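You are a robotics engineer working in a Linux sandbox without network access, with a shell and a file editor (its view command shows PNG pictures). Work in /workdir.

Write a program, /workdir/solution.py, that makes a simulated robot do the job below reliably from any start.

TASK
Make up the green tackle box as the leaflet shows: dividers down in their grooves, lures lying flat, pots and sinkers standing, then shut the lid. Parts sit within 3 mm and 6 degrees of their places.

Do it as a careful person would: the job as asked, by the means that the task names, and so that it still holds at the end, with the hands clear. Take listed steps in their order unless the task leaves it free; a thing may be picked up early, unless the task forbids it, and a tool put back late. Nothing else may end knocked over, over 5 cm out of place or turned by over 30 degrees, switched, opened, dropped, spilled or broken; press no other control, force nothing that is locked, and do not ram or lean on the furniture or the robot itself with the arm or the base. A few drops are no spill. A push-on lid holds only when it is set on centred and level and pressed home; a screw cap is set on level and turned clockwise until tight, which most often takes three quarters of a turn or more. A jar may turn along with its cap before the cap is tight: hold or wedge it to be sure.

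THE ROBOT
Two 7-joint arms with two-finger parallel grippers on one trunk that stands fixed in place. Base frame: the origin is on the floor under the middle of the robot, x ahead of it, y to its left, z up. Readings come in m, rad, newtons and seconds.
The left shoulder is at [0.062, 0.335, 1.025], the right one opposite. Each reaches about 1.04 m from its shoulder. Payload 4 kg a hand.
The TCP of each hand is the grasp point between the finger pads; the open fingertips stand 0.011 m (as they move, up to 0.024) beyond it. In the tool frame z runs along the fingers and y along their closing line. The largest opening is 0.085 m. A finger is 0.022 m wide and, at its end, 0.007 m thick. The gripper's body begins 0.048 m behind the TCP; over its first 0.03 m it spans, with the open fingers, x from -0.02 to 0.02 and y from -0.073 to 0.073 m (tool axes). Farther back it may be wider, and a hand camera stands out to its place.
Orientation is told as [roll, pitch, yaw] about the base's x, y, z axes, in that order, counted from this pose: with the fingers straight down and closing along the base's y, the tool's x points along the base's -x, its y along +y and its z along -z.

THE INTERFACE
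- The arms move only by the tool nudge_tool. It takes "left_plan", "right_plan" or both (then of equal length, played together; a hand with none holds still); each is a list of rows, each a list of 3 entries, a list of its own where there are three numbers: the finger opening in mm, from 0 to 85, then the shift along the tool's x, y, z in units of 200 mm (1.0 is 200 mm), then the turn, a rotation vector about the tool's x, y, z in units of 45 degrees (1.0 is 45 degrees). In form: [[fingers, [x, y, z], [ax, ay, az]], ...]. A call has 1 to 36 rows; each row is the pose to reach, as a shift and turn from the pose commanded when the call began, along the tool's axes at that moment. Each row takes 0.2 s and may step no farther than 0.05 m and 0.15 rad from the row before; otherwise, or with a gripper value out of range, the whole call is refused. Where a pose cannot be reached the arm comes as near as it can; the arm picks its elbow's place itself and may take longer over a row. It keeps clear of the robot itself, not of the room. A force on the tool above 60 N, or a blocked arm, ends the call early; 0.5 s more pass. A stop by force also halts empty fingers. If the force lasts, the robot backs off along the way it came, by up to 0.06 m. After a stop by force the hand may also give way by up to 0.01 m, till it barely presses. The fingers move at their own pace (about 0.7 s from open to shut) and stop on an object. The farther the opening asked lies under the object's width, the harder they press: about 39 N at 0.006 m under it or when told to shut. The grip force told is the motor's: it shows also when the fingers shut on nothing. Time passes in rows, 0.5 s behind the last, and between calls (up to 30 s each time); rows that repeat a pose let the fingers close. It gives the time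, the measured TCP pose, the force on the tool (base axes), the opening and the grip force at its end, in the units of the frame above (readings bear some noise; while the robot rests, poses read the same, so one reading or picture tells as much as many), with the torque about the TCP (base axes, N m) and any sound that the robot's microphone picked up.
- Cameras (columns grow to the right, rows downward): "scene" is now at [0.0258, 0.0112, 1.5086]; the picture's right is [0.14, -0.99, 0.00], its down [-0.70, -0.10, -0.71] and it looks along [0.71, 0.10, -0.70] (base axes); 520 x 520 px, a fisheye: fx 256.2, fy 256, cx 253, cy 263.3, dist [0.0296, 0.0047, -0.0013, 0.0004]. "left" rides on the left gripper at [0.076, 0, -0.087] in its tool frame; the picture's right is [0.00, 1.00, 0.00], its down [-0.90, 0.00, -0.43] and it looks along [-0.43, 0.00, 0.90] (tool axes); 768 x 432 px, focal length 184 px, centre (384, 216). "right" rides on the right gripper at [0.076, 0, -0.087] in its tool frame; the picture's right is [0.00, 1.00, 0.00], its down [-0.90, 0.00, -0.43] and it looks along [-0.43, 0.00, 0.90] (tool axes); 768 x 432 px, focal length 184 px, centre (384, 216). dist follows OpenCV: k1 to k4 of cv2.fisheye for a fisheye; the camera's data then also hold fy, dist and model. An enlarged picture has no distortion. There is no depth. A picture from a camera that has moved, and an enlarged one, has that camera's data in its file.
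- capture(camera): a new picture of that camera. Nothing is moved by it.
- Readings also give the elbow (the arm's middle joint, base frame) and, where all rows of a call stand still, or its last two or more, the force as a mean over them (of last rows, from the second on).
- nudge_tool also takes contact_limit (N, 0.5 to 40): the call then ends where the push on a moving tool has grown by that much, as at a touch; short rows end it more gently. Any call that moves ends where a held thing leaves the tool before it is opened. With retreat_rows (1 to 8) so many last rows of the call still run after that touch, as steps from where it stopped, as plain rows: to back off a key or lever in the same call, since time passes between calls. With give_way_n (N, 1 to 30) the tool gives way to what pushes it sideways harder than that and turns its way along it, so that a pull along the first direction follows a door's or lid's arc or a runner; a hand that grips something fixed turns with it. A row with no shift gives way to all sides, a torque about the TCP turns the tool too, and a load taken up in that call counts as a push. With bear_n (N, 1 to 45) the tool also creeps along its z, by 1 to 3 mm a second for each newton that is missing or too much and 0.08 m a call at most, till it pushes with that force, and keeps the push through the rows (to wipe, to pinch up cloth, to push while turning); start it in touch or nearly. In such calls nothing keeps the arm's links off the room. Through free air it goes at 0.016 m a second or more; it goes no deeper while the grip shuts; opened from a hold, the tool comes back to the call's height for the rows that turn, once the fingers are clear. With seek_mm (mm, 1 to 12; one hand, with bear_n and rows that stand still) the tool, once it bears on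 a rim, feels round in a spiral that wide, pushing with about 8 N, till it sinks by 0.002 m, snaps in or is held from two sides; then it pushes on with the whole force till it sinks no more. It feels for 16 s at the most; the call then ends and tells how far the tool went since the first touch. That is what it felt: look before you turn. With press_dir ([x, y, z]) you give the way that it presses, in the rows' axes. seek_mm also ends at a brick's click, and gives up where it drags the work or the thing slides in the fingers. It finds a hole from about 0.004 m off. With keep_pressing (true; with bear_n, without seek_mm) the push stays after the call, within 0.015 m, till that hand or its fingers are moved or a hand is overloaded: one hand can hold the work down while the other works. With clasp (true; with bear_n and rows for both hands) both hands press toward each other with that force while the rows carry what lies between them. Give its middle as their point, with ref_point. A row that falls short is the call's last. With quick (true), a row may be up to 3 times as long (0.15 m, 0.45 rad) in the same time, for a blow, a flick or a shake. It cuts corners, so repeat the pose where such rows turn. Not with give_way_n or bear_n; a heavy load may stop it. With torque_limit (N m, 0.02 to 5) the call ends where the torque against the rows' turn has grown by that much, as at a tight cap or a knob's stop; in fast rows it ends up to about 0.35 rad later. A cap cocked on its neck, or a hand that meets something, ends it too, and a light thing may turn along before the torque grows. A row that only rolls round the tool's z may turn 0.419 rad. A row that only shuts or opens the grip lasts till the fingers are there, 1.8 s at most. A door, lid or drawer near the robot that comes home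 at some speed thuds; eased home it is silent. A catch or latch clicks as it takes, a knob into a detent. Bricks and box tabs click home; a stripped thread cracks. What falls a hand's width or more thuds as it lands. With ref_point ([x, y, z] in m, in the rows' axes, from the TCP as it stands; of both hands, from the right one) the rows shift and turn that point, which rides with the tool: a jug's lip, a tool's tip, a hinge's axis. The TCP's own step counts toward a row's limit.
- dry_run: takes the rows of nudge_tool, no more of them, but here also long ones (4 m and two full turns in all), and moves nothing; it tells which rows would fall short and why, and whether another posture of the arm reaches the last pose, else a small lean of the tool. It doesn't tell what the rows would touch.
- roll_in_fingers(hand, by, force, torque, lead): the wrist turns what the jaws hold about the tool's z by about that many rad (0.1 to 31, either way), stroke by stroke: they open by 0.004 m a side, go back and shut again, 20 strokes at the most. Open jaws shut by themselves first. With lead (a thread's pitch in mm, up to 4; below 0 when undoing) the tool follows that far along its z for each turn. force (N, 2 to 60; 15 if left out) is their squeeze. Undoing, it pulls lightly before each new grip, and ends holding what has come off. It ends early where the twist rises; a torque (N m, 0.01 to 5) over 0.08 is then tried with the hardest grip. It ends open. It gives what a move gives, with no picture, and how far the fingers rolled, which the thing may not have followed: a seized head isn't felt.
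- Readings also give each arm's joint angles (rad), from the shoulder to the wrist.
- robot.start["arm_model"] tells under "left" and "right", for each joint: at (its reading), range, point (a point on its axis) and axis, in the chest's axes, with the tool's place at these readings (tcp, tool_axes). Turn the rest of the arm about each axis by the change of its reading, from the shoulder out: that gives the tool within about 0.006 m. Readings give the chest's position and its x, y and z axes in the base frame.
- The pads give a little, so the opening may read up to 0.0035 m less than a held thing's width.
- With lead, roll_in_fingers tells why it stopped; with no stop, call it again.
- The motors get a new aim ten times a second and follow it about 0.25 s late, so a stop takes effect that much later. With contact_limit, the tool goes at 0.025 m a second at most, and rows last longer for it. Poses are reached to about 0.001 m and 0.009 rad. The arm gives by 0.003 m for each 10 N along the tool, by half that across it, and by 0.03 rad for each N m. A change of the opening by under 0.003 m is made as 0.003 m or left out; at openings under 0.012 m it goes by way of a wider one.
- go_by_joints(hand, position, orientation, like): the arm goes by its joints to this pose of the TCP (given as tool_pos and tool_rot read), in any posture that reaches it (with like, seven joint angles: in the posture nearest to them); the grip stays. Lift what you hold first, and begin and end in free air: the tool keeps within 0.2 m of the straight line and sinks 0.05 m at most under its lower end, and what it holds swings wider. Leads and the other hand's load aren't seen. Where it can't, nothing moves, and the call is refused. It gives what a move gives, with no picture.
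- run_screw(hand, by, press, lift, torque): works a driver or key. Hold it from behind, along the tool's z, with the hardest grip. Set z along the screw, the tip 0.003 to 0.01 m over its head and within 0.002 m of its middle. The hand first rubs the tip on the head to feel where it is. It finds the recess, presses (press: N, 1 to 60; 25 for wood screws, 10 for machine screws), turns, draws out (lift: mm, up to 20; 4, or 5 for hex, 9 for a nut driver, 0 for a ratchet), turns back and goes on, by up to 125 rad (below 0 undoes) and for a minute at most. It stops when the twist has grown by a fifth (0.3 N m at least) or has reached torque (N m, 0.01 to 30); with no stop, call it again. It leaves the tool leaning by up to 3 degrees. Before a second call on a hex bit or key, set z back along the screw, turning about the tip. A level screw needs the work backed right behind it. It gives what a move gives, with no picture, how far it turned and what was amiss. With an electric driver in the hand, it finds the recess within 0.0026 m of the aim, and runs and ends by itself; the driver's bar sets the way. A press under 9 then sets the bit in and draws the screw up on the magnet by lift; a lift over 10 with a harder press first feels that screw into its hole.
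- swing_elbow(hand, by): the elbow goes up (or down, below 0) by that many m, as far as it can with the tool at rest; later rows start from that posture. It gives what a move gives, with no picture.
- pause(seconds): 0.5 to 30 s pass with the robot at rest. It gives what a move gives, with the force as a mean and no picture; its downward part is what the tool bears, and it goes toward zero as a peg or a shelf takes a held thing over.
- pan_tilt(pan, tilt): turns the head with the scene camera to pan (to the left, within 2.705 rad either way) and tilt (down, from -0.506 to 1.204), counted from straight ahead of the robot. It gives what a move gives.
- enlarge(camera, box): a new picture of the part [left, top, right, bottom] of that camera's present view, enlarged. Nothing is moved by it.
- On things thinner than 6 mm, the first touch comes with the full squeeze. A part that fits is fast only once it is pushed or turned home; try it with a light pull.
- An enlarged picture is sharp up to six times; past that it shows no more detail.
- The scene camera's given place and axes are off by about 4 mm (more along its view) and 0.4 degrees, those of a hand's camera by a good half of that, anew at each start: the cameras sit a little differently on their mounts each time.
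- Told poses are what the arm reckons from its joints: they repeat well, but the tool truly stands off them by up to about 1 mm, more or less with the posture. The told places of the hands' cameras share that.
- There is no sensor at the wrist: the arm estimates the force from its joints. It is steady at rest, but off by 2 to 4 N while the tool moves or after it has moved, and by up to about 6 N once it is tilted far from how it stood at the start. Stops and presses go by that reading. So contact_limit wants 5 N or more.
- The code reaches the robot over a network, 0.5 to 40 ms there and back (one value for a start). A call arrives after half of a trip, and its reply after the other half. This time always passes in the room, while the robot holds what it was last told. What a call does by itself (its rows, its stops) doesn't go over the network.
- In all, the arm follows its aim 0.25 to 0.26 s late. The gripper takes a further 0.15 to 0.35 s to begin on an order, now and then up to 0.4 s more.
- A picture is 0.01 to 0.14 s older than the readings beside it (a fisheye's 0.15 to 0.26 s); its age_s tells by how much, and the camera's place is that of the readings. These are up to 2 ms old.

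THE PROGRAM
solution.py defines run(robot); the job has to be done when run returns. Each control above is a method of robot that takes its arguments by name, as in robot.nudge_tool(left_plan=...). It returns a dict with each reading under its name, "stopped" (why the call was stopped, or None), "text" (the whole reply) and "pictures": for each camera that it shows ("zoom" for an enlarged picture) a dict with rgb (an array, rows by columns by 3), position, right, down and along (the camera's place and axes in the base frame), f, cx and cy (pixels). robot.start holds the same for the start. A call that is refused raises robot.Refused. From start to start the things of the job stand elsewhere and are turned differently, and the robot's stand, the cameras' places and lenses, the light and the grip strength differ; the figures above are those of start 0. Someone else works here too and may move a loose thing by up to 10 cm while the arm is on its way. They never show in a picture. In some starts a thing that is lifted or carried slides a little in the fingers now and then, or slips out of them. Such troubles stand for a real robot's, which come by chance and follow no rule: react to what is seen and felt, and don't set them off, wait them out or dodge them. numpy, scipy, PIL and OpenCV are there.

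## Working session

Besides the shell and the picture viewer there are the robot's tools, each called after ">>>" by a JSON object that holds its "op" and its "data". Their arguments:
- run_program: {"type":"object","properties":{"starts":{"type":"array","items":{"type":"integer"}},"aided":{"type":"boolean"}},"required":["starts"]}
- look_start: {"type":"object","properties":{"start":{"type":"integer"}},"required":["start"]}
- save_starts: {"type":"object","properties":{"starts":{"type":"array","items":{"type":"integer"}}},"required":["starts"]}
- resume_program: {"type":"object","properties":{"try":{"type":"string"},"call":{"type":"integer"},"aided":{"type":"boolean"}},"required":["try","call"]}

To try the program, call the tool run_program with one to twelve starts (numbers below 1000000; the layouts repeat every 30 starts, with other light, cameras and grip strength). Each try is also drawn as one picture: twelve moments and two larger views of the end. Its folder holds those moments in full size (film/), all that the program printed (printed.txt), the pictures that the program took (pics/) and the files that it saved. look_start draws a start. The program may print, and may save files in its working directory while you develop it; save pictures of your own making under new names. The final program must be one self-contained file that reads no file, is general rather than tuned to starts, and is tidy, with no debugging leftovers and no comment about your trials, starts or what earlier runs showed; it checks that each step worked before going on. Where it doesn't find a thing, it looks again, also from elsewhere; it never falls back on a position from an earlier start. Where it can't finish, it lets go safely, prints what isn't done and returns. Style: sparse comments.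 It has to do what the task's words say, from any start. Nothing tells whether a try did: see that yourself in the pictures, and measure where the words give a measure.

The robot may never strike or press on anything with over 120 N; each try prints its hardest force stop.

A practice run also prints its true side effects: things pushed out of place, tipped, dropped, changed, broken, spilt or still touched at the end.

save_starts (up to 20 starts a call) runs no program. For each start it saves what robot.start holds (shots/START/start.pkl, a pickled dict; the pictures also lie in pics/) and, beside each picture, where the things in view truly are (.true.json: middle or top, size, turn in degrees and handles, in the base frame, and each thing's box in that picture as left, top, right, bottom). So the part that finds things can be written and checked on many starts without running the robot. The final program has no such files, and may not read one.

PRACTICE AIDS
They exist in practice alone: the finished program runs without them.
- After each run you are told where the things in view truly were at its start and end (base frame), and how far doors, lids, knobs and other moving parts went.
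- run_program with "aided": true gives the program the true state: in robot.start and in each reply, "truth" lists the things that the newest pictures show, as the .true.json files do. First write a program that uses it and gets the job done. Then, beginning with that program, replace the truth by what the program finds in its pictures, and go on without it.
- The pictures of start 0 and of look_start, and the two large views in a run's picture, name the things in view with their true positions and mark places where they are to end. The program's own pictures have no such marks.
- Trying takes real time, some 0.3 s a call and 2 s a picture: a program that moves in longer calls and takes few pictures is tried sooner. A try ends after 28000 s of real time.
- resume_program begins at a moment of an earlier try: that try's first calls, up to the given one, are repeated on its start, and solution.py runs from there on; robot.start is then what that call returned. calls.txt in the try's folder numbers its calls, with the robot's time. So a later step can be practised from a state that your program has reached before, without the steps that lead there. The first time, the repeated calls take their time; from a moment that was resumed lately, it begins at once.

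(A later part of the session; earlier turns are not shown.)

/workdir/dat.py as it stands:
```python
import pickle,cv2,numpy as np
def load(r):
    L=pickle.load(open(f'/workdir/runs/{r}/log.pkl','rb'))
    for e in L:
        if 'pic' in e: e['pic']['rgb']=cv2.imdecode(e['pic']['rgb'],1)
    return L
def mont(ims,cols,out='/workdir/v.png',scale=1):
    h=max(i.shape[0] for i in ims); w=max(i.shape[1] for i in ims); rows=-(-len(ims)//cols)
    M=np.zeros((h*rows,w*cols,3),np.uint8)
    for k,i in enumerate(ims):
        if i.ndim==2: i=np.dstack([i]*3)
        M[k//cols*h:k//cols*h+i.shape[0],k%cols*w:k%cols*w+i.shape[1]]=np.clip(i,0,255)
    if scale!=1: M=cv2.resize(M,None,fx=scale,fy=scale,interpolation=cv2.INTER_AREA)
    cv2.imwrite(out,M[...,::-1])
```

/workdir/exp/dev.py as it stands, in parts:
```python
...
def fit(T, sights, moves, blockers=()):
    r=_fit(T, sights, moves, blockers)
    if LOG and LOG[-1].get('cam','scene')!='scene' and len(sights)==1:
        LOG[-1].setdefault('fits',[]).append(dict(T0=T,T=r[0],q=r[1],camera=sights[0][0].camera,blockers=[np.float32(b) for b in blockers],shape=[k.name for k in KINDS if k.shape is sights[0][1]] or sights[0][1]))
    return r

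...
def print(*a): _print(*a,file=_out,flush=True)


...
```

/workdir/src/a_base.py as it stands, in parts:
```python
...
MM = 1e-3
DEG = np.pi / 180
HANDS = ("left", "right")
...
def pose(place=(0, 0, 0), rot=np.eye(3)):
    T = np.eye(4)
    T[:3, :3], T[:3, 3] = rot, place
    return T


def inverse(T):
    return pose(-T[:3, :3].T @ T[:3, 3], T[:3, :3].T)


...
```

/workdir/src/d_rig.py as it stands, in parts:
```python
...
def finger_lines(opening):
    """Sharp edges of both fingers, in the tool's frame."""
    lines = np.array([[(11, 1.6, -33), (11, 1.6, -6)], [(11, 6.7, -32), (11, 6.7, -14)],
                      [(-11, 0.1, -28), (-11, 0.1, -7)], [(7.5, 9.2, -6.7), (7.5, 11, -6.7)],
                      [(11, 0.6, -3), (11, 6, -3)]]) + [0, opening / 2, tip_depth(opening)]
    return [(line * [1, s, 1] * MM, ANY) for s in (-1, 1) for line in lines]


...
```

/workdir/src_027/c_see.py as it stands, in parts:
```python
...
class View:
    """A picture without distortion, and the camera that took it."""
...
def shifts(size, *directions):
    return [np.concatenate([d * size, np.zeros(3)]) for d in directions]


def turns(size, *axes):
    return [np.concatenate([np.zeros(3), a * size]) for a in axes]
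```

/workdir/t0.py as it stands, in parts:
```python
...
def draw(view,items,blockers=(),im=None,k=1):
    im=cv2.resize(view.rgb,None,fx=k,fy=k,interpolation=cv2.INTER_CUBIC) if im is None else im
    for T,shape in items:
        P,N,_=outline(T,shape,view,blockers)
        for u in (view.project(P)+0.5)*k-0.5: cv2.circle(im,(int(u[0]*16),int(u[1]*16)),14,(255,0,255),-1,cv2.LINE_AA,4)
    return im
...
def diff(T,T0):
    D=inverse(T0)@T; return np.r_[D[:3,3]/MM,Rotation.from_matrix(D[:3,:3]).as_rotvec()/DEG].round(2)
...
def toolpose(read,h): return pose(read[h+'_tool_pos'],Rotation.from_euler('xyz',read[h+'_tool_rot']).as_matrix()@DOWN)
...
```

```bash
cd /workdir; sed -n 421,700p src/f_job.py; cat exp/dev.py exp/slip.py
```

```text
        self.pinch(self.world.box, stance)
        try:
            self.rig.approach(self.hand, shifted(self.tool(), by), 4 * MM)
        finally:
            self.rig.grip(self.hand, stance.opening)
        self.world.move_box(shifted(self.world.box, by))
        self.drawn = self.drawn + by
        self.leave()
        self.see_box(14 * MM)

    def lower_lid(self, hand, q, style):
        rig, world = self.rig, self.world
        self.travel(hand, q)
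        rig.grip(hand, LID_OPENING)
        self.see_box(14 * MM)
        self.see_lid([world.lid])
        path = lid_path(world.box, world.lid, *style)
        self.exit = self.tool()[:3, 3], Z
        rig.approach(hand, shifted(path[0], 0.03 * Z))
        rig.approach(hand, path[0], 0.008)
        rig.follow(hand, path[1:])
        rig.nudge(hand, -0.012 * world.box[:3, 1], 2 * MM)
        self.exit = self.tool()[:3, 3] + 0.08 * Z, Z
        self.leave()
        self.see_lid([3 * DEG, world.lid])

    def latch(self):
        """Presses the lid's edge down until it stays there; tells whether it does."""
        stance = self.planner.touch(self.world.box, fingertips((0, -55, 54), range(0, 360, 90)), 0)
        if stance is None:
            raise Stuck("the lid's catch is out of reach")
        self.enter(stance)
        self.rig.grip(self.hand, 0)

        def press(force):
            T = self.world.box @ stance.hold.tool
            self.rig.approach(self.hand, shifted(T, -6 * MM * Z))
            if not self.rig.slide(self.hand, shifted(T, -0.04 * Z), 4 * MM, touch=force):
                raise Trouble("the lid isn't where it was")
            return 54 + (self.tool() - T)[2, 3] / MM

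        for force in (14, 22, 31, 40):
            press(force)
            if "click" in self.rig.now["text"] or press(5) < 38.5:
                break
        shut = press(5) < 39
        self.leave()
        return shut


# ---------------------------------------------------------------- the job

LEEWAY = 0.046


class Job(Handler):
    """Chooses each next step from what is known of the table."""

    def __init__(self, robot):
        super().__init__(robot)
        self.order = list(range(len(LEAFLET)))
        self.places, self.prepared, self.checked, self.shut = [], False, False, False

    def run(self):
        for self.hand in HANDS:
            self.park()
            self.rig.calibrate(self.hand)
        upset = True
        while not self.shut:
            try:
                if upset:
                    self.regroup()
                upset = False
                self.step()
            except Trouble as trouble:
                print(f"Looking again: {trouble}")
                self.count("get on", None, 40)
                upset = True

    def regroup(self):
        if self.held:
            self.rig.grip(self.hand, self.rig.asked[self.hand])
            if not self.holding():
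                self.held = None
                self.suspect(self.tool()[:3, 3])
        self.checked = False
        self.leave()
        self.survey()

    def step(self):
        world = self.world
        rolled = [thing for thing in world.loose if thing.rolled]
        if not world.missing():
            self.hints, self.places = [], []
        if self.held:
            self.set_down()
        elif world.lid < 20 * DEG:
            self.finish()
        elif self.box_in_doubt:
            self.inspect()
        elif rolled:
            self.count("flatten", rolled[0].kind, 10)
            self.flatten(rolled[0])
            self.book(rolled[0])
        elif world.strays() and not self.hints:
            self.clear(max(world.strays(), key=lambda thing: thing.place[2]))
        elif world.missing():
            self.hunt()
        elif not self.prepared:
            self.prepare()
        elif world.due():
            self.pack()
        elif np.linalg.norm(self.drawn) > LEEWAY:
            self.draw_box(-self.drawn)
        elif not self.checked:
            self.check()
        else:
            self.count("shut the lid", None, 5)
            way = self.planner.lid_way()
            self.lower_lid(*way) if way else self.make_room(Planner.lid_way, -X)

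    def prepare(self):
        """While the box is empty, draws it a little, if that frees what lies under its lid or brings it into reach."""
        world = self.world
        covered = [thing for thing in world.loose if world.off_box(thing.place) < 0.17 and not self.planner.gets(thing)]
        self.prepared = True
        if covered or not self.planner.reaches_all():
            with contextlib.suppress(Stuck):
                self.make_room(lambda planner: all(map(planner.gets, covered)) and planner.reaches_all(),
                               unit(world.box[:3, 3] - covered[0].place) if covered else -X, LEEWAY)

    def open_slots(self):
        """The slots that may be filled now."""
        stage = next((stage for stage in STAGES if set(stage) - set(self.world.packed)), ())
        return [slot for slot in self.order if slot in stage and slot not in self.world.packed]

    def fill(self, move, slot):
        self.count("pack", slot, 10)
        self.checked = False
        self.carry(move)

    def pack(self):
        world, planner = self.world, self.planner
        for slot in self.open_slots():
            things = [thing for thing in world.loose if thing.kind is LEAFLET[slot][0]]
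            if planner.reaches(slot):
                move = cheapest(planner.pack(thing, slot) for thing in things)
                if move:
                    return self.fill(move, slot)
                move = next(filter(None, map(planner.relay, things)), None) if self.tries["relay", slot] < 6 else None
                if move:
                    self.count("relay", slot, 6)
                    return self.carry(move)
            self.order.append(self.order.pop(self.order.index(slot)))
        if planner.reaches(slot):
            self.make_room(lambda planner: planner.pack(things[0], slot) or planner.relay(things[0]),
                           unit(world.box[:3, 3] - things[0].place))
        else:
            self.make_room(lambda planner: planner.reaches(slot), -X)

    def make_room(self, helps, toward, most=0.15):
        """Draws the box to a place where the next step can be done."""
        self.count("make room", None, 6)
        for T in self.planner.box_places(toward, most):
            if helps(self.planner.supposing(box=T)):
                return self.draw_box((T - self.world.box)[:3, 3])
        raise Stuck("the next step is out of reach")

    def clear(self, stray):
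        """Moves a stray to its seat or out of the box; what keeps the fingers from it comes out first."""
        world, planner = self.world, self.planner
        slot, seat = world.seating(stray)
        off, askew = apart(seat, stray.T)
        near = stray.upright and stray.kind is not DIVIDER and off < 0.024 and askew < 40 * DEG and not hidden(
            apply(seat, stray.kind.middle), stray.place[None], world.parts(stray))[0]
        self.checked = False
        if near and stray.kind.form == "lure" and stray.rolled is None:
            self.flatten(stray)
            return self.book(stray)
        stance = near and self.tries["pack", slot] < 6 and planner.shove(stray, seat)
        if stance:
            self.count("pack", slot, 10)
            return self.shove(stray, stance)
        move = (near or slot in self.open_slots()) and planner.pack(stray, slot)
        if move:
            return self.fill(move, slot)
        self.count("clear the box", None, 40)
        self.box_in_doubt = True
        move = next(filter(None, map(planner.relay, [stray] + [thing for thing in world.strays() if thing is not stray])), None)
        if move:
            return self.carry(move)
        by = (seat - stray.T)[:3, 3] * [1, 1, 0] if near else world.to_open(stray)
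        stroke = np.linalg.norm(by) > 2 * MM and self.tries["coax", stray.kind] % 6 < 5 and planner.stroke(stray, by)
        self.tries["coax", stray.kind] += 1
        if stroke:
            return self.coax(stray, *stroke)
        row = np.sign(apply(inverse(world.box), stray.place)[1])
        for slot in sorted(world.packed, key=lambda slot: np.linalg.norm(world.part(slot).place - stray.place) + (LEAFLET[slot][1] != row)):
            part = world.unpack(slot)
            move = planner.relay(part) if np.linalg.norm(part.place - stray.place) < 0.08 else None
            if move:
                return self.carry(move)
            self.book(part)
        if not self.tries["coax", stray.kind] % 6 == 0:
            raise Stuck(f"the {stray.kind.name} can't be got out of the box")

    def hunt(self):
        """Looks for what is missing: where it was lost, in and behind the box, in the rack, then all over."""
        world = self.world
        if self.hints:
            self.places.insert(0, self.hints.pop())
        if not self.places:
            self.count("find everything", None, 3)
            self.box_in_doubt = True
            self.places = [*([world.rack[:3, 3]] if world.rack is not None and world.missing()[DIVIDER] else []),
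                           *apply(world.box, corners((-70, 70), 170, 10)),
                           *grid(np.arange(world.front + 0.09, 0.8, 0.19), np.arange(world.wall - 0.1, -0.65, -0.2), [TABLE + 0.01])]
        else:
            self.search(self.places.pop(0))

    def check(self):
        """The last look into the box, with a close one at each lure."""
        self.count("check", None, 12)
        self.inspect()
        self.checked = not self.world.due()
        for slot in [slot for slot in self.world.packed if LEAFLET[slot][0].form == "lure"] * self.checked:
            lure = self.world.unpack(slot)
            if self.flatten(lure) and self.tries["check", None] < 5:
                self.checked = False
            self.see_box(3 * MM)
            self.book(lure)

    def finish(self):
        if self.world.due():
            raise Stuck("the lid has fallen shut")
        self.count("latch the lid", None, 3)
        self.shut = self.latch()

    def withdraw(self):
        """Lets go of whatever is held, low over the table, and takes the hands away."""
        for action in (self.leave, lambda: self.held and self.set_down(), self.leave, self.park):
            try:
                action()
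            except (Trouble, Stuck) as trouble:
                print(f"While withdrawing: {trouble}")


def run(robot):
    job = Job(robot)
    try:
        job.run()
    except (Stuck, Trouble) as reason:
        left = [LEAFLET[slot][0].name for slot in job.world.due()] + ["shutting the lid"]
        print(f"Stopped: {reason}. Not done: {', '.join(left)}.")
    job.withdraw()
    if job.shut:
        print("The tackle box is made up and shut.")


import pickle, inspect, traceback, time
LOG = []
class Spy:
    """dev only: keeps pictures with readings and truth"""
    def __init__(s, robot):
        s.r = robot; s.start = robot.start; s.Refused = robot.Refused; s.last = robot.start; s.tag = ''; s.truth = robot.start.get('truth'); s.n = 0
        if not all(h in s.start['pictures'] for h in HANDS):
            s.start = dict(s.start, pictures={h: robot.capture(camera=h)['pictures'][h] for h in HANDS})
    def __getattr__(s, name):
        def call(**kw):
            r = getattr(s.r, name)(**kw); s.n += 1
            if r.get('truth'): s.truth = r['truth']
            if name in ('enlarge', 'capture'):
                p = dict(list(r['pictures'].values())[0]); p['rgb'] = cv2.imencode('.png', p['rgb'])[1] if 'look_round' in str([f.function for f in inspect.stack(0)[:4]]) else cv2.imencode('.jpg', p['rgb'],[1,95])[1]
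                f = sys._getframe(1); chain = []
                while f and len(chain) < 4: chain.append(f.f_code.co_name); f = f.f_back
                LOG.append(dict(pic=p, cam=kw['camera'], tag=s.tag, by=chain[1:], n=s.n, read={k: v for k, v in s.last.items() if k not in ('pictures', 'text', 'truth', 'arm_model')}, truth=r.get('truth')))
            else:
                s.last = r
                extra = [l for l in r['text'].split('\n') if not l.startswith(('stops so far','t:', 'left', 'right', 'chest', 'head', 'truth'))]
                if extra: print('   [%d %.0fs] %s' % (s.n, r['t'], ' | '.join(extra).replace('the force on the tool changed by as much as was asked','touch').split('; the commanded')[0][:140]))
            return r
        return call
    def save(s): pickle.dump(LOG, open('log.pkl', 'wb'))
    def things(s, name): return [t for t in s.truth if name in t['name']]
import sys

_fit=fit
def fit(T, sights, moves, blockers=()):
    r=_fit(T, sights, moves, blockers)
    if LOG and LOG[-1].get('cam','scene')!='scene' and len(sights)==1:
        LOG[-1].setdefault('fits',[]).append(dict(T0=T,T=r[0],q=r[1],camera=sights[0][0].camera,blockers=[np.float32(b) for b in blockers],shape=[k.name for k in KINDS if k.shape is sights[0][1]] or sights[0][1]))
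    return r

_print=print; _out=open('log.txt','w')
def print(*a): _print(*a,file=_out,flush=True)


def report(robot, job):
    robot.capture(camera='scene'); tr=robot.truth
    if not tr: return
    t=robot.things('tackle')[0]
    B=job.world.box.copy(); B[:3,3]=[*t['centre'][:2],TABLE]
    out=[]
    for u in tr:
        p=apply(inverse(B),u['centre'])/MM
        if 'tackle' in u['name']: continue
        e=min([(p[:2]-[groove(n),r*ROW] for k,r,n in LEAFLET if k.name in u['name'])][0],key=np.linalg.norm)
        out.append(f"{u['name'].split()[1][:5]} {e[0]:.0f},{e[1]:.0f},z{p[2]:.0f},t{u['tilt']}"+(f",y{(u['yaw']-t['yaw']+90)%180-90:.0f}" if 'lure' in u['name'] else ''))
    print('END',' | '.join(out))

def brief(a,job):
    w=job.world
    if isinstance(a,Thing): return f"{a.kind.name}@{np.round(a.place,3)}"+(f" box{np.round(apply(inverse(w.box),a.place)/MM)}" if w.off_box(a.place)<0.03 else '')+('' if a.upright else f' tilt{np.arccos(np.clip(a.T[2,2],-1,1))/DEG:.0f}')
    if isinstance(a,Stance): return f"{a.hand} p{a.price:.1f} w{a.hold.width} o{a.opening} lean{np.arccos(-(a.T@a.hold.tool)[2,2].clip(-1,1))/DEG:.0f}"
    if isinstance(a,np.ndarray) and a.size<4: return str(np.round(a,3))
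    if isinstance(a,(int,str)): return str(a)
    return ''
def trace(cls,name,after=None):
    f=getattr(cls,name)
    def g(self,*a,**k):
        spy=self.rig.robot
        if not after: print(f"[{spy.n} {spy.last['t']:.0f}s] {name}",*[brief(x,self) for x in a])
        if name in('take','flatten'): spy.tag=a[0].kind.name
        r=f(self,*a,**k)
        if after: after(self,r,*a)
        return r
    setattr(cls,name,g)
for n in 'survey search inspect take put set_down coax shove prepare flatten draw_box lower_lid latch make_room clear check withdraw'.split(): trace(Job,n)
def truth_of(job,kind,place):
    c=[t for t in job.rig.robot.truth or [] if kind.name in t['name']]
    return min(c,key=lambda t:np.linalg.norm(place-t['centre']),default=None)
def a_see(job,r,thing,*a):
    t=truth_of(job,thing.kind,thing.place)
    print(f"      see q{thing.quality:.2f}",*([np.round((thing.place-t['centre'])[:2]/MM,1),f"t{t['tilt']}"] if t else []))
trace(Job,'see',a_see)
trace(Job,'see_roll',lambda job,r,*a:print(f'      roll {r/DEG:.1f}'))
def a_book(job,r,thing):
    w=job.world; s=min([s for s in range(15) if LEAFLET[s][0] is thing.kind],key=lambda s:apart(w.seat(s),thing.T)[0]); D=inverse(w.seat(s))@thing.T
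    if w.off_box(thing.place)<0: print('      book',s,np.round(D[:3,3]/MM,1),round(np.arcsin(D[1,0])/DEG,1)*(not thing.kind.round),f'q{thing.quality:.2f}','LOOSE' if thing in w.loose else '')
trace(Job,'book',a_book)
def a_survey(job,r):
    w=job.world
    if not any('world0' in e for e in LOG): LOG.append(dict(world0=dict(front=w.front,wall=w.wall,box=w.box,lid=w.lid,rack=w.rack,cards=w.cards,loose=[(t.kind.name,t.T) for t in w.loose])))
trace(Job,'survey',a_survey)
trace(Job,'take_stock',lambda job,r,*a:print('      stock',r,'missing',[k.name for k in job.world.missing().elements()],'lid',job.world.lid and round(job.world.lid/DEG),' '.join(f'{t.kind.name[:3]}{t.quality:.2f}' for t in job.world.loose if t.kind is not DIVIDER)))
_look_round=Job.look_round
def look_round(self,place,region,*a):
    v=_look_round(self,place,region,*a); w=self.world
    LOG.append(dict(round=[(x.camera,x.blockers) for x in v],place=place,truth=self.rig.robot.truth,tag='round',world=dict(front=w.front,wall=w.wall,box=w.box,lid=w.lid,rack=w.rack,cards=w.cards,packed=dict(w.packed),loose=[(t.kind.name,t.T,t.sure) for t in w.loose])))
    return v
Job.look_round=look_round
_locate=locate
def locate(kind,views,place,reach,world):
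    t=time.time(); F=_locate(kind,views,place,reach,world)
    for r in F[:1]:
        u=truth_of(JOBS[-1],kind,r.place)
        print('      locate',kind.name,np.round(apply(inverse(world.box),r.place)/MM),f't{r.tilt/DEG:.0f} q{r.quality:.2f}',*(['err',np.round((r.place-u['centre'])/MM),f"t{u['tilt']}"] if u else []),f'{time.time()-t:.1f}s')
    if not F: print('      locate',kind.name,'-')
    return F
JOBS=[]
_init=Job.__init__
def init(self,robot): _init(self,robot); JOBS.append(self)
Job.__init__=init
_run=run
def run(robot):
    robot=Spy(robot)
    try:
        main(robot); report(robot,JOBS[-1])
    except Exception:
        print(traceback.format_exc())
    robot.save()
main=_run

# dev only: lets go of parts on purpose, to practise the recoveries
import os
RATE=0.22
_put=Job.put; _rnd=None; _dropped=set()
def put(self,stance):
    global _rnd
    w=self.world
    if _rnd is None: _rnd=np.random.default_rng(int(abs(w.box[0,3])*1e7)+SEED)
    key=(self.held.kind.name,len(w.packed))
    if w.off_box(stance.T[:3,3])<0 and key not in _dropped and _rnd.uniform()<RATE and len(_dropped)<3:
        _dropped.add(key)
        if _rnd.uniform()<0.6:
            self.enter(stance); self.rig.nudge(self.hand,np.r_[_rnd.normal(size=2)*5,-_rnd.uniform(0,25)]*MM); where='box'
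        else: where='table'; self.rig.nudge(self.hand,np.r_[_rnd.normal(size=2)*15,20]*MM)
        print('DROP',self.held.kind.name,where); a=self.rig.asked[self.hand]
        self.rig.grip(self.hand,self.rig.width(self.hand)+8); self.rig.grip(self.hand,a)
        raise Trouble('practice drop')
    return _put(self,stance)
Job.put=put
SEED=0
```

```bash
cd /workdir; cat exp/x.py; cat t38.py t0.py t6.py; ls runs; head -30 runs/029_start2/log.txt
```

```text
# experiments on a packed box (resume from a full run), truth-initialised
def init_from_truth(robot):
    job=Job(robot)
    for job.hand in HANDS:
        job.park(); job.rig.calibrate(job.hand)
    job.survey(); robot.capture(camera='scene'); w=job.world; w.loose=[t for t in w.loose if not w.racked(t) and w.off_box(t.place)>0]
    t=robot.things('tackle')[0]; w.box[:2,3]=t['centre'][:2]
    for s,(k,r,n) in enumerate(LEAFLET):
        if any(k.name in u['name'] and np.linalg.norm(u['centre'][:2]-w.seat(s)[:2,3])<0.008 for u in robot.truth):
            w.packed[s]=inverse(w.box)@w.seat(s)
            if k.form=='lure':
                u=robot.things(k.name)[0]
                if np.cos(u['yaw']*DEG-yaw_of(w.box))<0: w.packed[s]=w.packed[s]@pose(rot=turn(Z*np.pi))
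    job.prepared=True; print('packed',sorted(w.packed)); return job
def main(robot):
    job=init_from_truth(robot); w=job.world
    job.inspect()
    seat=World.seat
    for slot,by in ((14,(0,8,0)),(13,(0,-9,0)),(10,(-5,7,0)),(11,(4,-9,0)),(8,(5,0,0)),(6,(0,5,0))):
        if slot not in w.packed: continue
        for off in (by,(0,0,0)):
            World.seat=lambda self,s: seat(self,s)@pose(np.array(off)*MM*(s==slot))
            th=w.unpack(slot) if slot in w.packed else th
            try:
                t=time.time(); st=job.planner.shove(th,w.seating(th)[1]); print('SHOVE',slot,off,st and st.price,f'{time.time()-t:.1f}s')
                if st: job.shove(th,st)
            except Trouble as e: print('trouble',e); job.leave()
        World.seat=seat
        if slot not in w.packed:
            if th not in w.loose: w.loose.append(th)
            w.pack(th,slot)
    report(robot,job)
    _run_rest(job)
def _run_rest(job):
    upset=False
    while not job.shut:
        try:
            if upset: job.regroup()
            upset=False; job.step()
        except Trouble as e: print('Looking again',e); job.count('x',None,6); upset=True
    job.withdraw()
import pickle,sys,numpy as np
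for r in sys.argv[1:]:
    L=pickle.load(open(f'runs/{r}/log.pkl','rb'))
    print(r,' '.join(f"{e['cam'][0]}{(e['fits'][-1]['T'][2,3]-0.74)*1e3:.1f}/{e['fits'][-1]['q']*100:.0f}" for e in L if e.get('by',[0])[0]=='see_box' and e.get('fits'))[:640])
import sys,glob,os,time
for p in sorted(glob.glob('/workdir/src/[a-z]*.py')): exec(compile(open(p).read(),p,'exec'))
from dat import *
import geo
def draw(view,items,blockers=(),im=None,k=1):
    im=cv2.resize(view.rgb,None,fx=k,fy=k,interpolation=cv2.INTER_CUBIC) if im is None else im
    for T,shape in items:
        P,N,_=outline(T,shape,view,blockers)
        for u in (view.project(P)+0.5)*k-0.5: cv2.circle(im,(int(u[0]*16),int(u[1]*16)),14,(255,0,255),-1,cv2.LINE_AA,4)
    return im
def crop(view,im,P,k=1,pad=20):
    u=view.project(np.array(P).reshape(-1,3))*k; a=np.maximum(u.min(0)-pad,0).astype(int); b=(u.max(0)+pad).astype(int)
    return im[a[1]:b[1],a[0]:b[0]]
def tbox(truth):
    t=[t for t in truth if 'tackle' in t['name']][0]; return flat_pose(*t['centre'][:2],t['yaw']*DEG)
def diff(T,T0):
    D=inverse(T0)@T; return np.r_[D[:3,3]/MM,Rotation.from_matrix(D[:3,:3]).as_rotvec()/DEG].round(2)
np.set_printoptions(suppress=True,linewidth=200)
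def toolpose(read,h): return pose(read[h+'_tool_pos'],Rotation.from_euler('xyz',read[h+'_tool_rot']).as_matrix()@DOWN)
def rectify(view,T,us,vs,k=10,step=2):
    # plane z=0 of T, mm grid
    U=np.arange(us[0],us[1],1/k); V=np.arange(vs[0],vs[1],1/k)
    P=apply(T,grid(V,U,[0])[:,[1,0,2]]*MM).reshape(len(V),len(U),3)
    im=cv2.remap(view.rgb,view.project(P).astype(np.float32),None,cv2.INTER_CUBIC)
    im=(255*(im/255.)**0.6).astype(np.uint8)
    for u in range(int(np.ceil(us[0]/step))*step,us[1],step):
        for v in range(int(np.ceil(vs[0]/step))*step,vs[1],step):
            cv2.circle(im,(int((u-us[0])*k),int((v-vs[0])*k)),1 if (u%10 or v%10) else 3,(255,0,0),-1)
    for u in range(int(np.ceil(us[0]/10))*10,us[1],10): cv2.putText(im,str(u),(int((u-us[0])*k),12),0,0.45,(0,0,255),1)
    for v in range(int(np.ceil(vs[0]/10))*10,vs[1],10): cv2.putText(im,str(v),(0,int((v-vs[0])*k)),0,0.45,(0,0,255),1)
    return im
from t0 import *
# usage: t6.py COLS RUN:a-b ... : hand pictures with their fits
ims=[]
for spec in sys.argv[2:]:
  r,ab=spec.split(':'); a,b=map(int,ab.split('-'))
  for e in load(r):
    if 'pic' not in e or not a<=e['n']<=b: continue
    im=(255*(e['pic']['rgb']/255.)**0.8).astype(np.uint8)
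    for f in sorted(e.get('fits',[])[-3:],key=lambda f:f['q'])[-1:]:
        sh=f['shape']; sh=[k for k in KINDS if k.name==sh[0]][0].shape if isinstance(sh[0],str) else sh
        v=View(e['pic'],f['camera'],placed(toolpose(e['read'],e['cam']),gripper(e['read'][e['cam']+'_width']*1e3))); draw(v,[(f['T'],sh)],f['blockers'],im)
    cv2.putText(im,f"{r[9:]} {e['n']} {e['by'][0]} "+' '.join('%.2f'%f['q'] for f in e.get('fits',[])[-3:]),(5,25),0,0.8,(255,255,0),2); ims.append(im)
c=int(sys.argv[1])
mont(ims,c,scale=min(1,1.86/c))
002_start1
004_start1
005_start1
006_start14
007_start14
008_start14
009_start9
010_start9
011_start9
012_start0
012_start19
013_start11
013_start13
013_start15
013_start17
013_start2
013_start23
013_start25
013_start26
013_start4
013_start6
014_start18
014_start39
014_start48
014_start9
015_start9
016_start14
017_start14
018_start14
019_start13
019_start18
019_start48
020_start13
021_start13
021_start2
022_start9
023_start2
024_start0
025_start13
025_start14
025_start2
025_start24
026_start12
026_start16
026_start20
026_start22
026_start29
026_start3
026_start5
026_start7
027_start0
027_start1
027_start14
027_start2
027_start24
027_start4
028_start2
029_start2
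[10 592s] survey
      stock True missing ['white popper', 'green minnow', 'blue swivel pot', 'red bead pot'] lid 125 ora0.48 yel0.46 sin0.84 sin0.46 sin0.33
packed [0, 1, 2, 3, 4, 5, 6, 7, 8, 9, 10, 11, 14]
[20 594s] inspect
      book 0 [0.1 0.2 0.6] 0.2 q0.91 
      book 1 [-0.3 -0.2  0.2] 0.0 q0.92 
      book 2 [-0.2 -0.3  0.3] -0.3 q0.90 
      book 3 [ 0.3 -0.1  1. ] -0.0 q0.89 
      book 4 [ 0.  -0.2  0.6] 0.1 q0.89 
      book 5 [0.2 0.6 0.4] 0.3 q0.91 
      book 6 [0. 0. 0.] 0.0 q0.79 
      book 7 [-0. -0.  0.] -0.0 q0.84 
      book 8 [ 0. -0.  0.] -0.0 q0.75 
      book 9 [0.9 0.2 0. ] 0.0 q0.78 
      book 10 [ 0.5 -0.6  0. ] 0.0 q0.85 
      book 11 [-0.   0.4  0. ] 0.0 q0.80 
      book 14 [ 0.5 -0.6  0. ] 0.0 q0.87 
SHOVE 14 (0, 8, 0) None 0.0s
SHOVE 14 (0, 0, 0) 0.30419271065746356 0.1s
[30 619s] shove sinker@[ 0.533 -0.047  0.755] box[-108.  -30.   15.] right p0.3 w10.5 o17.5 lean45
      see q0.63 [-2.3 -2.5] t0
trouble the fingers didn't get the hold they were after
SHOVE 10 (-5, 7, 0) None 0.1s
SHOVE 10 (0, 0, 0) 1.6400263163418753 0.1s
[48 643s] shove blue swivel pot@[0.635 0.082 0.759] box[48. 29. 17.] left p1.6 w28 o31.5 lean40
      see q0.77 [-0.5 -0.2] t0
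      see q0.81 [0.3 1.1] t0
      book 10 [0.8 0.6 0. ] 0.0 q0.81 
SHOVE 11 (4, -9, 0) None 0.1s
SHOVE 11 (0, 0, 0) 1.513439852568094 0.2s
```

```bash
cd /workdir; cat t33.py dat.py; cat > t39.py <<'EOF'
from t0 import *
# calibration replay
for r in sys.argv[1:]:
    L=load(r); C=[e for e in L if e.get('by',[0,0])[:2]==['look','calibrate'] or 'calibrate' in e.get('by',[])]
    for h in HANDS:
        E=[e for e in C if e['cam']==h][:2]
        if not E: continue
        p=E[0]['pic']; mount=inverse(toolpose(E[0]['read'],h))@View(p).camera
        sights=[]
        for e in E:
            v=View(e['pic'],mount); sights.append((v,finger_lines(e['read'][h+'_width']*1e3)))
        moves = shifts(7 * MM, mount[:3, 0], mount[:3, 1]) + shifts(12 * MM, mount[:3, 2])
        T, q0 = fit(pose(), sights, moves)
        T, q = fit(T, sights, [move / 5 for move in moves] + turns(0.1 * DEG, X, Y) + turns(0.4 * DEG, Z))
        print(r,h,'%.2f %.2f'%(q0,q),diff(inverse(T)@mount,mount),[round(e['read'][h+'_width']*1e3,1) for e in E])
EOF
python t39.py 029_start2 027_start2 027_start0 027_start1 027_start14 027_start24 027_start4 026_start12 026_start3 026_start5
```

```text
from t0 import *
class FakeRig:
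    def __init__(s):
        st=pickle.load(open('shots/0/start.pkl','rb')); s.chains={h:Chain(st,h) for h in HANDS}; s.q={h:PARKED.copy() for h in HANDS}
    def joints(s,h): return s.q[h]
    def width(s,h): return 20
def surveyed(run):
    L=[e for e in load(run) if 'pic' in e and e['cam']=='scene'][1:7]
    S=Scout.__new__(Scout); S.world=World(); S.doubts=[]; S.take_stock(Scan([View(e['pic']) for e in L])); return S.world
if __name__=='__main__':
    w=surveyed('027_start24'); rig=FakeRig(); P=Planner(rig,w)
    print(w.front,w.wall,w.box[:2,3],yaw_of(w.box)/DEG,[(c[:2,3].round(2),round(yaw_of(c)/DEG)) for c in w.cards])
    for s in range(3): w.packed[s]=inverse(w.box)@w.seat(s)
    th=min(w.loose,key=lambda t:np.linalg.norm(t.place-[0.399,0.258,0.761]))
    for s in (3,4,5):
        m=P.pack(th,s); print(s,w.seat(s)[:2,3],m and (m.price,m.pick.hand,m.pick.q.round(2),m.put.q.round(2)))
    m=P.pack(th,3); ch=rig.chains['right']
    for q in (PARKED,m.pick.q):
        T,l=ch.links(q); b=np.concatenate([l,placed(T,gripper(20))],1); print(T[0,:3,3].round(2),clearance(b,w.blocks()),clearance(b,P.other_arm('right'),0.2))
    print(rig.chains['left'].links(PARKED)[0][0,:3,3])
    for s in np.linspace(0,1,11):
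        T,l=ch.links(PARKED+s*(m.pick.q-PARKED)); b=np.concatenate([l,placed(T,gripper(20))],1); print(T[0,:3,3].round(2),clearance(b,w.blocks()),clearance(b,P.other_arm('right'),0.2))
import pickle,cv2,numpy as np
def load(r):
    L=pickle.load(open(f'/workdir/runs/{r}/log.pkl','rb'))
    for e in L:
        if 'pic' in e: e['pic']['rgb']=cv2.imdecode(e['pic']['rgb'],1)
    return L
def mont(ims,cols,out='/workdir/v.png',scale=1):
    h=max(i.shape[0] for i in ims); w=max(i.shape[1] for i in ims); rows=-(-len(ims)//cols)
    M=np.zeros((h*rows,w*cols,3),np.uint8)
    for k,i in enumerate(ims):
        if i.ndim==2: i=np.dstack([i]*3)
        M[k//cols*h:k//cols*h+i.shape[0],k%cols*w:k%cols*w+i.shape[1]]=np.clip(i,0,255)
    if scale!=1: M=cv2.resize(M,None,fx=scale,fy=scale,interpolation=cv2.INTER_AREA)
    cv2.imwrite(out,M[...,::-1])
029_start2 left 0.87 0.87 [-1.29  0.6   2.83 -0.   -0.14 -0.07] [84.8, 19.9]
029_start2 right 0.80 0.81 [-4.06 -0.13  6.72 -0.01 -0.19 -0.15] [85.3, 19.5]
027_start2 left 0.93 0.94 [-0.73  0.66  2.52  0.05 -0.23 -0.11] [85.3, 19.9]
027_start2 right 0.87 0.89 [-4.42 -1.63  5.74  0.07 -0.09 -0.22] [85.3, 20.4]
027_start0 left 0.87 0.88 [-0.67  2.87  0.67 -0.   -0.04  0.21] [85.0, 19.9]
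027_start0 right 0.91 0.91 [ 1.17  0.8   0.07  0.08  0.11 -0.13] [85.0, 19.5]
027_start1 left 0.94 0.94 [ 1.65  0.81  0.8  -0.   -0.05 -0.02] [85.2, 20.0]
027_start1 right 0.90 0.90 [-0.64 -0.36  1.66  0.15 -0.06  0.09] [85.2, 20.0]
027_start14 left 0.84 0.85 [ 0.46  3.05 -2.86 -0.07 -0.01  0.27] [85.1, 19.9]
027_start14 right 0.89 0.89 [-1.72  1.79 -1.03  0.06  0.21 -0.1 ] [85.1, 19.6]
027_start24 left 0.92 0.92 [-0.48  2.29  2.04  0.04 -0.12  0.08] [85.3, 20.3]
027_start24 right 0.91 0.91 [ 1.4  -2.41 -2.25  0.06  0.04 -0.01] [85.3, 20.0]
027_start4 left 0.91 0.91 [-1.61 -0.77 -5.08  0.08  0.06 -0.1 ] [85.1, 20.5]
027_start4 right 0.91 0.91 [ 0.06  1.89  2.11 -0.05 -0.07  0.02] [85.1, 20.0]
026_start12 left 0.86 0.86 [-0.62  1.18 -5.24  0.07 -0.01 -0.05] [85.3, 20.0]
026_start12 right 0.89 0.89 [ 1.44 -1.77  8.36  0.02 -0.04 -0.02] [85.3, 20.5]
026_start3 left 0.86 0.86 [ 0.74  2.37  0.26 -0.05 -0.02  0.08] [85.3, 20.0]
026_start3 right 0.71 0.71 [-5.   -4.17  3.92  0.02  0.    0.14] [85.3, 20.0]
026_start5 left 0.90 0.91 [-0.33  0.85 -1.36 -0.01 -0.12  0.2 ] [85.3, 20.0]
026_start5 right 0.90 0.91 [-2.5  -1.44 -1.75 -0.09 -0.07 -0.14] [85.3, 20.0]
```

```bash
cd /workdir; cat > t40.py <<'EOF'
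from t0 import *
ims=[]
for r in sys.argv[1:]:
    r,h=r.split(':')
    L=load(r); C=[e for e in L if 'calibrate' in e.get('by',[])]
    E=[e for e in C if e['cam']==h][:2]
    p=E[0]['pic']; mount=inverse(toolpose(E[0]['read'],h))@View(p).camera
    sights=[]
    for e in E:
        v=View(e['pic'],mount); sights.append((v,finger_lines(e['read'][h+'_width']*1e3)))
    moves = shifts(7 * MM, mount[:3, 0], mount[:3, 1]) + shifts(12 * MM, mount[:3, 2])
    T, q0 = fit(pose(), sights, moves)
    T, q = fit(T, sights, [move / 5 for move in moves] + turns(0.1 * DEG, X, Y) + turns(0.4 * DEG, Z))
    for v,sh in sights:
        im=(255*(v.rgb/255.)**0.5).astype(np.uint8); ims.append(draw(v,[(T,sh)],(),im))
mont(ims,2)
EOF
python t40.py 029_start2:right 027_start2:right 026_start3:right
```

```text
(no output)
```

View /workdir/v.png

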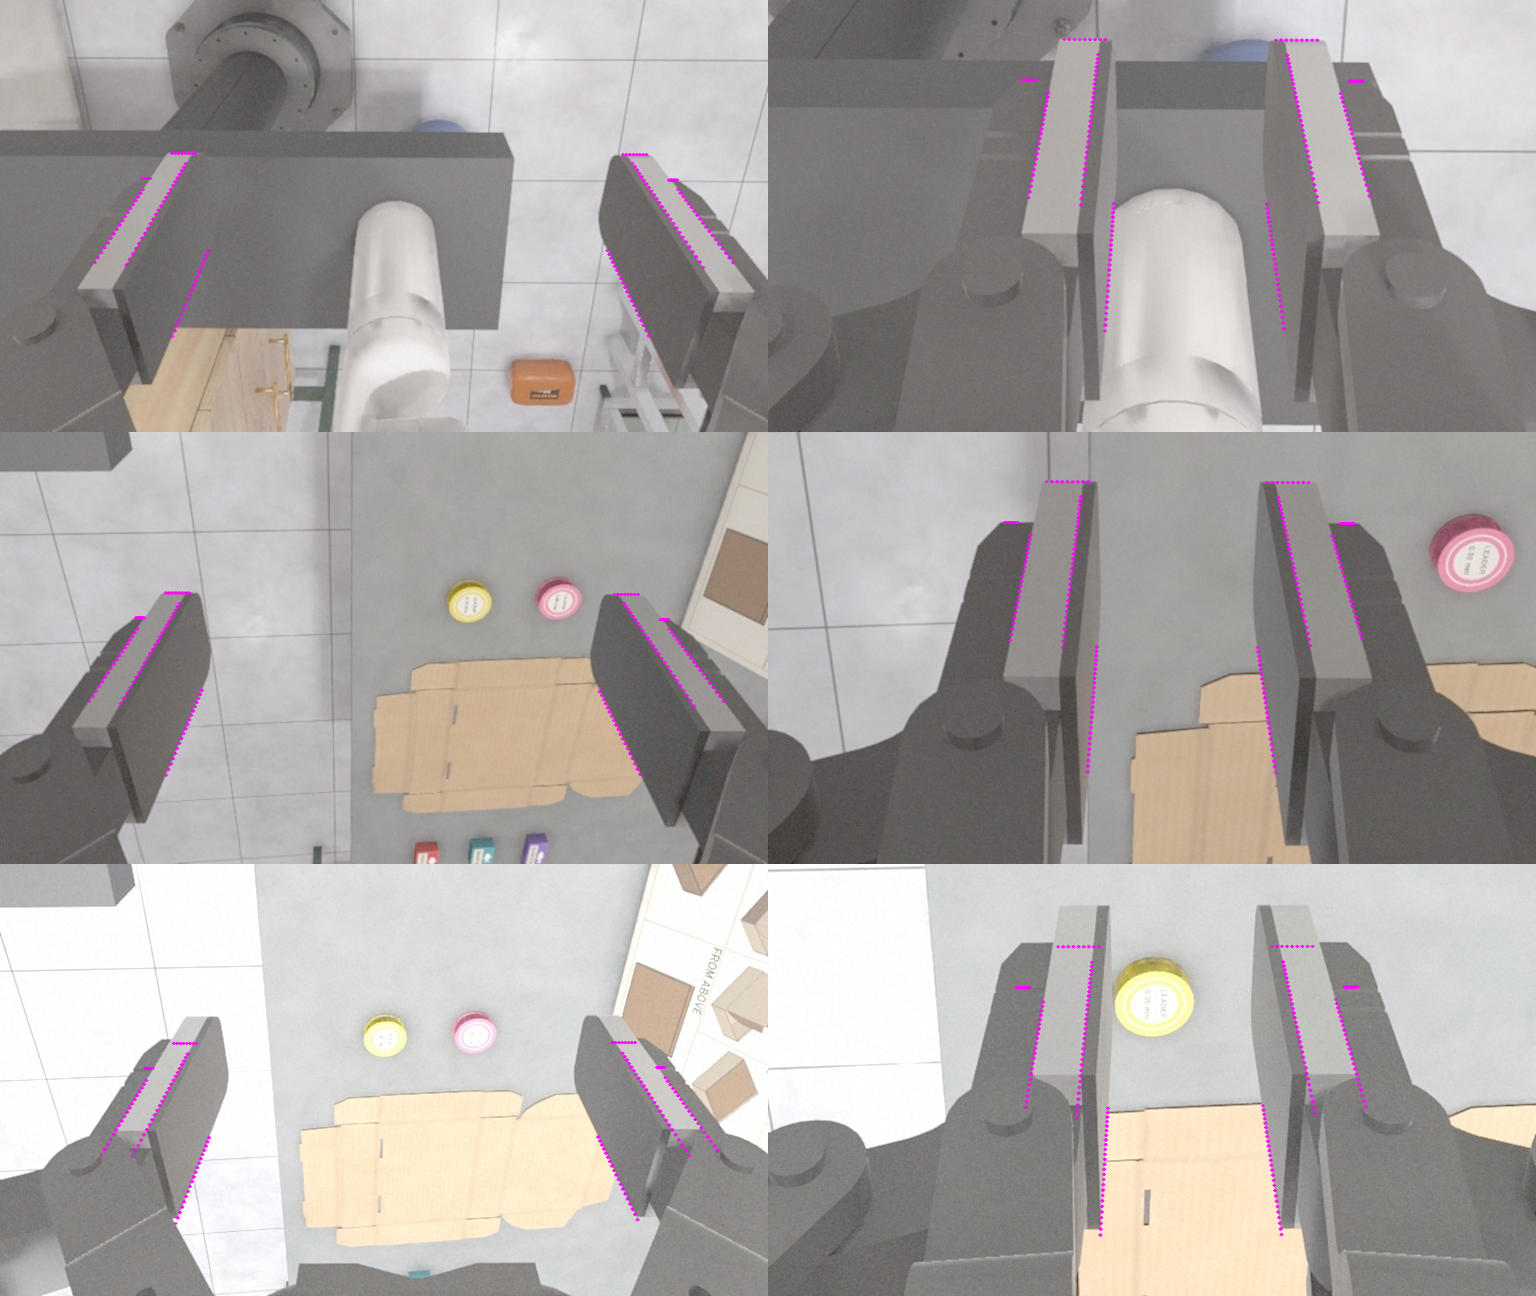

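```bash
cd /workdir; cat > t39.py <<'EOF'
from t0 import *
# calibration replay
def cal(sights,mount):
    moves = shifts(5 * MM, mount[:3, 0], mount[:3, 1]) + shifts(9 * MM, mount[:3, 2])
    R=[]
    for start in (0,-7,7,-14,14):
        T, q0 = fit(pose(Z*start*MM), sights, moves)
        R.append(fit(T, sights, [move / 4 for move in moves] + turns(0.1 * DEG, X, Y) + turns(0.4 * DEG, Z)))
    return R
for r in sys.argv[1:]:
    L=load(r); C=[e for e in L if 'calibrate' in e.get('by',[])]
    for h in HANDS:
        E=[e for e in C if e['cam']==h][:2]
        if not E: continue
        p=E[0]['pic']; mount=inverse(toolpose(E[0]['read'],h))@View(p).camera
        sights=[]
        for e in E:
            v=View(e['pic'],mount); sights.append((v,finger_lines(e['read'][h+'_width']*1e3)))
        R=cal(sights,mount); T,q=max(R,key=lambda f:f[1])
        print(r,h[0],np.round([x[1] for x in R],2),(mount[:3,3]/MM).round(1),((inverse(T)@mount)[:3,3]/MM).round(1),diff(inverse(T)@mount,mount)[3:],[round(e['read'][h+'_width']*1e3,1) for e in E])
EOF
python t39.py $(ls runs | grep -E '^02[5-9]')
```

```text
025_start13 l [0.86 0.86 0.86 0.56 0.75] [ 75.3  -0.2 -86.4] [ 73.8   1.5 -88.9] [ 0.04  0.04 -0.01] [85.3, 20.0]
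025_start13 r [0.89 0.89 0.68 0.89 0.48] [ 74.8  -0.2 -87.4] [ 75.2   1.3 -82.2] [0.   0.06 0.05] [85.3, 20.4]
025_start14 l [0.85 0.66 0.85 0.55 0.85] [ 76.2  -0.1 -86. ] [ 75.    0.5 -89.7] [-0.07 -0.02  0.28] [85.1, 19.9]
025_start14 r [0.89 0.89 0.89 0.58 0.69] [ 76.4   1.  -87.7] [ 75.2  -0.5 -89.4] [ 0.06  0.19 -0.19] [85.1, 19.6]
025_start2 l [0.94 0.94 0.94 0.74 0.72] [ 75.5  -0.3 -85.8] [ 73.9  -1.1 -83.9] [ 0.04 -0.22 -0.17] [85.3, 19.9]
025_start2 r [0.89 0.89 0.68 0.7  0.29] [ 75.    1.  -87.8] [ 74.   -3.4 -82.1] [ 0.05 -0.11 -0.15] [85.3, 20.4]
025_start24 l [0.92 0.92 0.92 0.73 0.71] [ 76.3  -0.2 -85.9] [ 73.3  -0.7 -85.1] [ 0.05 -0.12  0.08] [85.3, 20.3]
025_start24 r [0.91 0.91 0.71 0.61 0.63] [ 74.6  -0.3 -87.9] [ 77.8   1.  -88.8] [0.06 0.06 0.06] [85.3, 20.0]
026_start12 l [0.86 0.67 0.86 0.56 0.86] [ 75.1  -0.1 -85.9] [ 76.3  -0.8 -91.2] [ 0.07 -0.   -0.06] [85.3, 20.0]
026_start12 r [0.89 0.89 0.7  0.89 0.34] [ 75.4  -1.  -88. ] [ 73.4   0.4 -79.7] [ 0.02 -0.04 -0.02] [85.3, 20.5]
026_start16 l [0.85 0.85 0.85 0.59 0.69] [ 75.6   0.3 -86.2] [ 73.9  -1.1 -85.7] [-0.01 -0.05 -0.08] [85.3, 20.5]
026_start16 r [0.9  0.9  0.9  0.7  0.26] [ 75.1   0.7 -87.6] [ 77.6  -0.7 -87.8] [-0.06 -0.16 -0.13] [85.3, 20.0]
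026_start20 l [0.94 0.75 0.94 0.63 0.71] [ 76.    0.1 -86.4] [ 77.6  -0.6 -89.4] [0.04 0.02 0.16] [85.3, 19.6]
026_start20 r [0.89 0.89 0.89 0.68 0.68] [ 75.3  -0.6 -87.5] [ 75.9   0.4 -86.8] [-0.01 -0.   -0.1 ] [85.3, 20.4]
026_start22 l [0.94 0.76 0.94 0.63 0.36] [ 75.7  -0.4 -86.2] [ 79.6   0.  -88.4] [ 0.06 -0.1   0.1 ] [85.2, 19.6]
026_start22 r [0.89 0.71 0.89 0.71 0.72] [ 74.4   0.8 -88. ] [ 73.7  -2.  -88. ] [ 0.01 -0.27  0.09] [85.2, 20.4]
026_start29 l [0.92 0.92 0.92 0.64 0.71] [ 75.9   0.3 -86.2] [ 76.1   0.2 -86.9] [-0.02  0.05  0.07] [85.2, 19.9]
026_start29 r [0.9  0.9  0.72 0.7  0.62] [ 74.9  -0.5 -88. ] [ 70.5  -0.3 -82.5] [ 0.09  0.07 -0.19] [85.2, 19.6]
026_start3 l [0.86 0.86 0.86 0.7  0.69] [ 76.1   0.2 -86.3] [ 73.9   1.  -87.1] [-0.05 -0.02  0.08] [85.3, 20.0]
026_start3 r [0.71 0.71 0.89 0.68 0.64] [ 76.1   0.9 -87.5] [ 78.2  -4.1 -92.1] [0.01 0.02 0.16] [85.3, 20.0]
026_start5 l [0.91 0.91 0.91 0.62 0.69] [ 76.4  -0.1 -86.2] [ 76.2  -0.5 -87.8] [-0.01 -0.12  0.2 ] [85.3, 20.0]
026_start5 r [0.91 0.91 0.91 0.7  0.69] [ 74.9  -1.  -87.7] [ 77.   -3.5 -88.7] [-0.09 -0.07 -0.14] [85.3, 20.0]
026_start7 l [0.93 0.93 0.93 0.74 0.75] [ 76.4  -0.5 -85.9] [ 71.2  -1.4 -83.4] [-0.04 -0.03  0.01] [85.3, 19.9]
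026_start7 r [0.9  0.9  0.9  0.67 0.68] [ 75.1   0.8 -87.5] [ 75.2   3.1 -88.9] [-0.12  0.09 -0.18] [85.3, 19.9]
027_start0 l [0.88 0.88 0.87 0.6  0.68] [ 75.6  -0.5 -86.1] [ 72.7  -1.2 -86.7] [-0.   -0.04  0.21] [85.0, 19.9]
027_start0 r [0.91 0.91 0.91 0.7  0.67] [ 76.1  -0.6 -87.6] [ 75.3   0.6 -87.9] [ 0.08  0.11 -0.13] [85.0, 19.5]
027_start1 l [0.94 0.94 0.94 0.74 0.72] [ 76.3   0.1 -86.6] [ 75.2   1.7 -86.2] [-0.   -0.05 -0.02] [85.2, 20.0]
027_start1 r [0.9  0.9  0.9  0.67 0.69] [ 74.9  -0.6 -88.1] [ 74.5  -1.3 -86.5] [ 0.15 -0.06  0.09] [85.2, 20.0]
027_start14 l [0.85 0.66 0.85 0.58 0.68] [ 76.5   0.  -85.9] [ 75.    0.5 -89.8] [-0.07 -0.01  0.26] [85.1, 19.9]
027_start14 r [0.89 0.89 0.89 0.6  0.67] [ 76.4   1.3 -87.7] [ 75.2  -0.4 -89.4] [ 0.06  0.21 -0.1 ] [85.1, 19.6]
027_start2 l [0.94 0.94 0.94 0.74 0.72] [ 75.7  -0.3 -85.8] [ 74.   -1.1 -83.8] [ 0.05 -0.23 -0.12] [85.3, 19.9]
027_start2 r [0.89 0.78 0.68 0.71 0.28] [ 75.   1. -88.] [ 74.   -3.5 -82.1] [ 0.07 -0.09 -0.22] [85.3, 20.4]
027_start24 l [0.92 0.92 0.92 0.74 0.71] [ 76.3  -0.2 -86. ] [ 73.3  -0.7 -85.1] [ 0.04 -0.12  0.08] [85.3, 20.3]
027_start24 r [0.91 0.91 0.73 0.59 0.58] [ 74.6  -0.5 -87.9] [ 77.8   0.9 -88.9] [ 0.06  0.04 -0.01] [85.3, 20.0]
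027_start4 l [0.91 0.71 0.91 0.62 0.7 ] [ 75.8   0.7 -86. ] [ 78.7  -0.9 -90.2] [ 0.08  0.05 -0.09] [85.1, 20.5]
027_start4 r [0.91 0.91 0.91 0.69 0.72] [ 76.2  -1.1 -88.1] [ 73.5  -1.  -87. ] [-0.05 -0.07  0.02] [85.1, 20.0]
029_start2 l [0.87 0.87 0.87 0.69 0.75] [ 75.7   0.3 -86.1] [ 73.9  -1.  -83.8] [-0.   -0.14 -0.07] [84.8, 19.9]
029_start2 r [0.67 0.81 0.67 0.81 0.47] [ 76.8   0.6 -87.9] [ 74.   -3.5 -81.8] [-0.01 -0.19 -0.15] [85.3, 19.5]
```

```bash
cd /workdir; cat > t41.py <<'EOF'
from t0 import *
for r in sys.argv[1:]:
    L=pickle.load(open(f'runs/{r}/log.pkl','rb'))
    for h in HANDS:
        E=[e for e in L if e.get('cam')==h and e.get('fits')]
        if E: e=E[0]; print(r,h,((inverse(toolpose(e['read'],h))@e['fits'][0]['camera'])[:3,3]/MM).round(1))
EOF
python t41.py 029_start2 027_start2 026_start3 027_start14 027_start24 027_start4 025_start14 026_start12 026_start20 026_start22
```

```text
029_start2 left [ 73.9  -0.9 -83.8]
029_start2 right [ 74.1  -3.5 -85.8]
027_start2 left [ 73.8  -1.  -84. ]
027_start2 right [ 73.9  -3.6 -82.2]
026_start3 left [ 73.9   1.  -87. ]
026_start3 right [ 78.2  -4.1 -82.1]
027_start14 left [ 74.9   0.5 -89.9]
027_start14 right [ 75.2  -0.4 -89.4]
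027_start24 left [ 73.4  -0.7 -85. ]
027_start4 left [ 78.7  -1.2 -90.3]
027_start4 right [ 73.7  -1.1 -86.8]
025_start14 left [ 74.9   0.5 -89.9]
026_start12 left [ 76.3  -0.6 -91.2]
026_start12 right [ 73.4   0.5 -79.7]
026_start20 left [ 77.5  -0.6 -89.5]
026_start20 right [ 76.    0.3 -86.7]
026_start22 left [ 79.7  -0.  -88.3]
026_start22 right [ 73.8  -1.8 -87.9]
```

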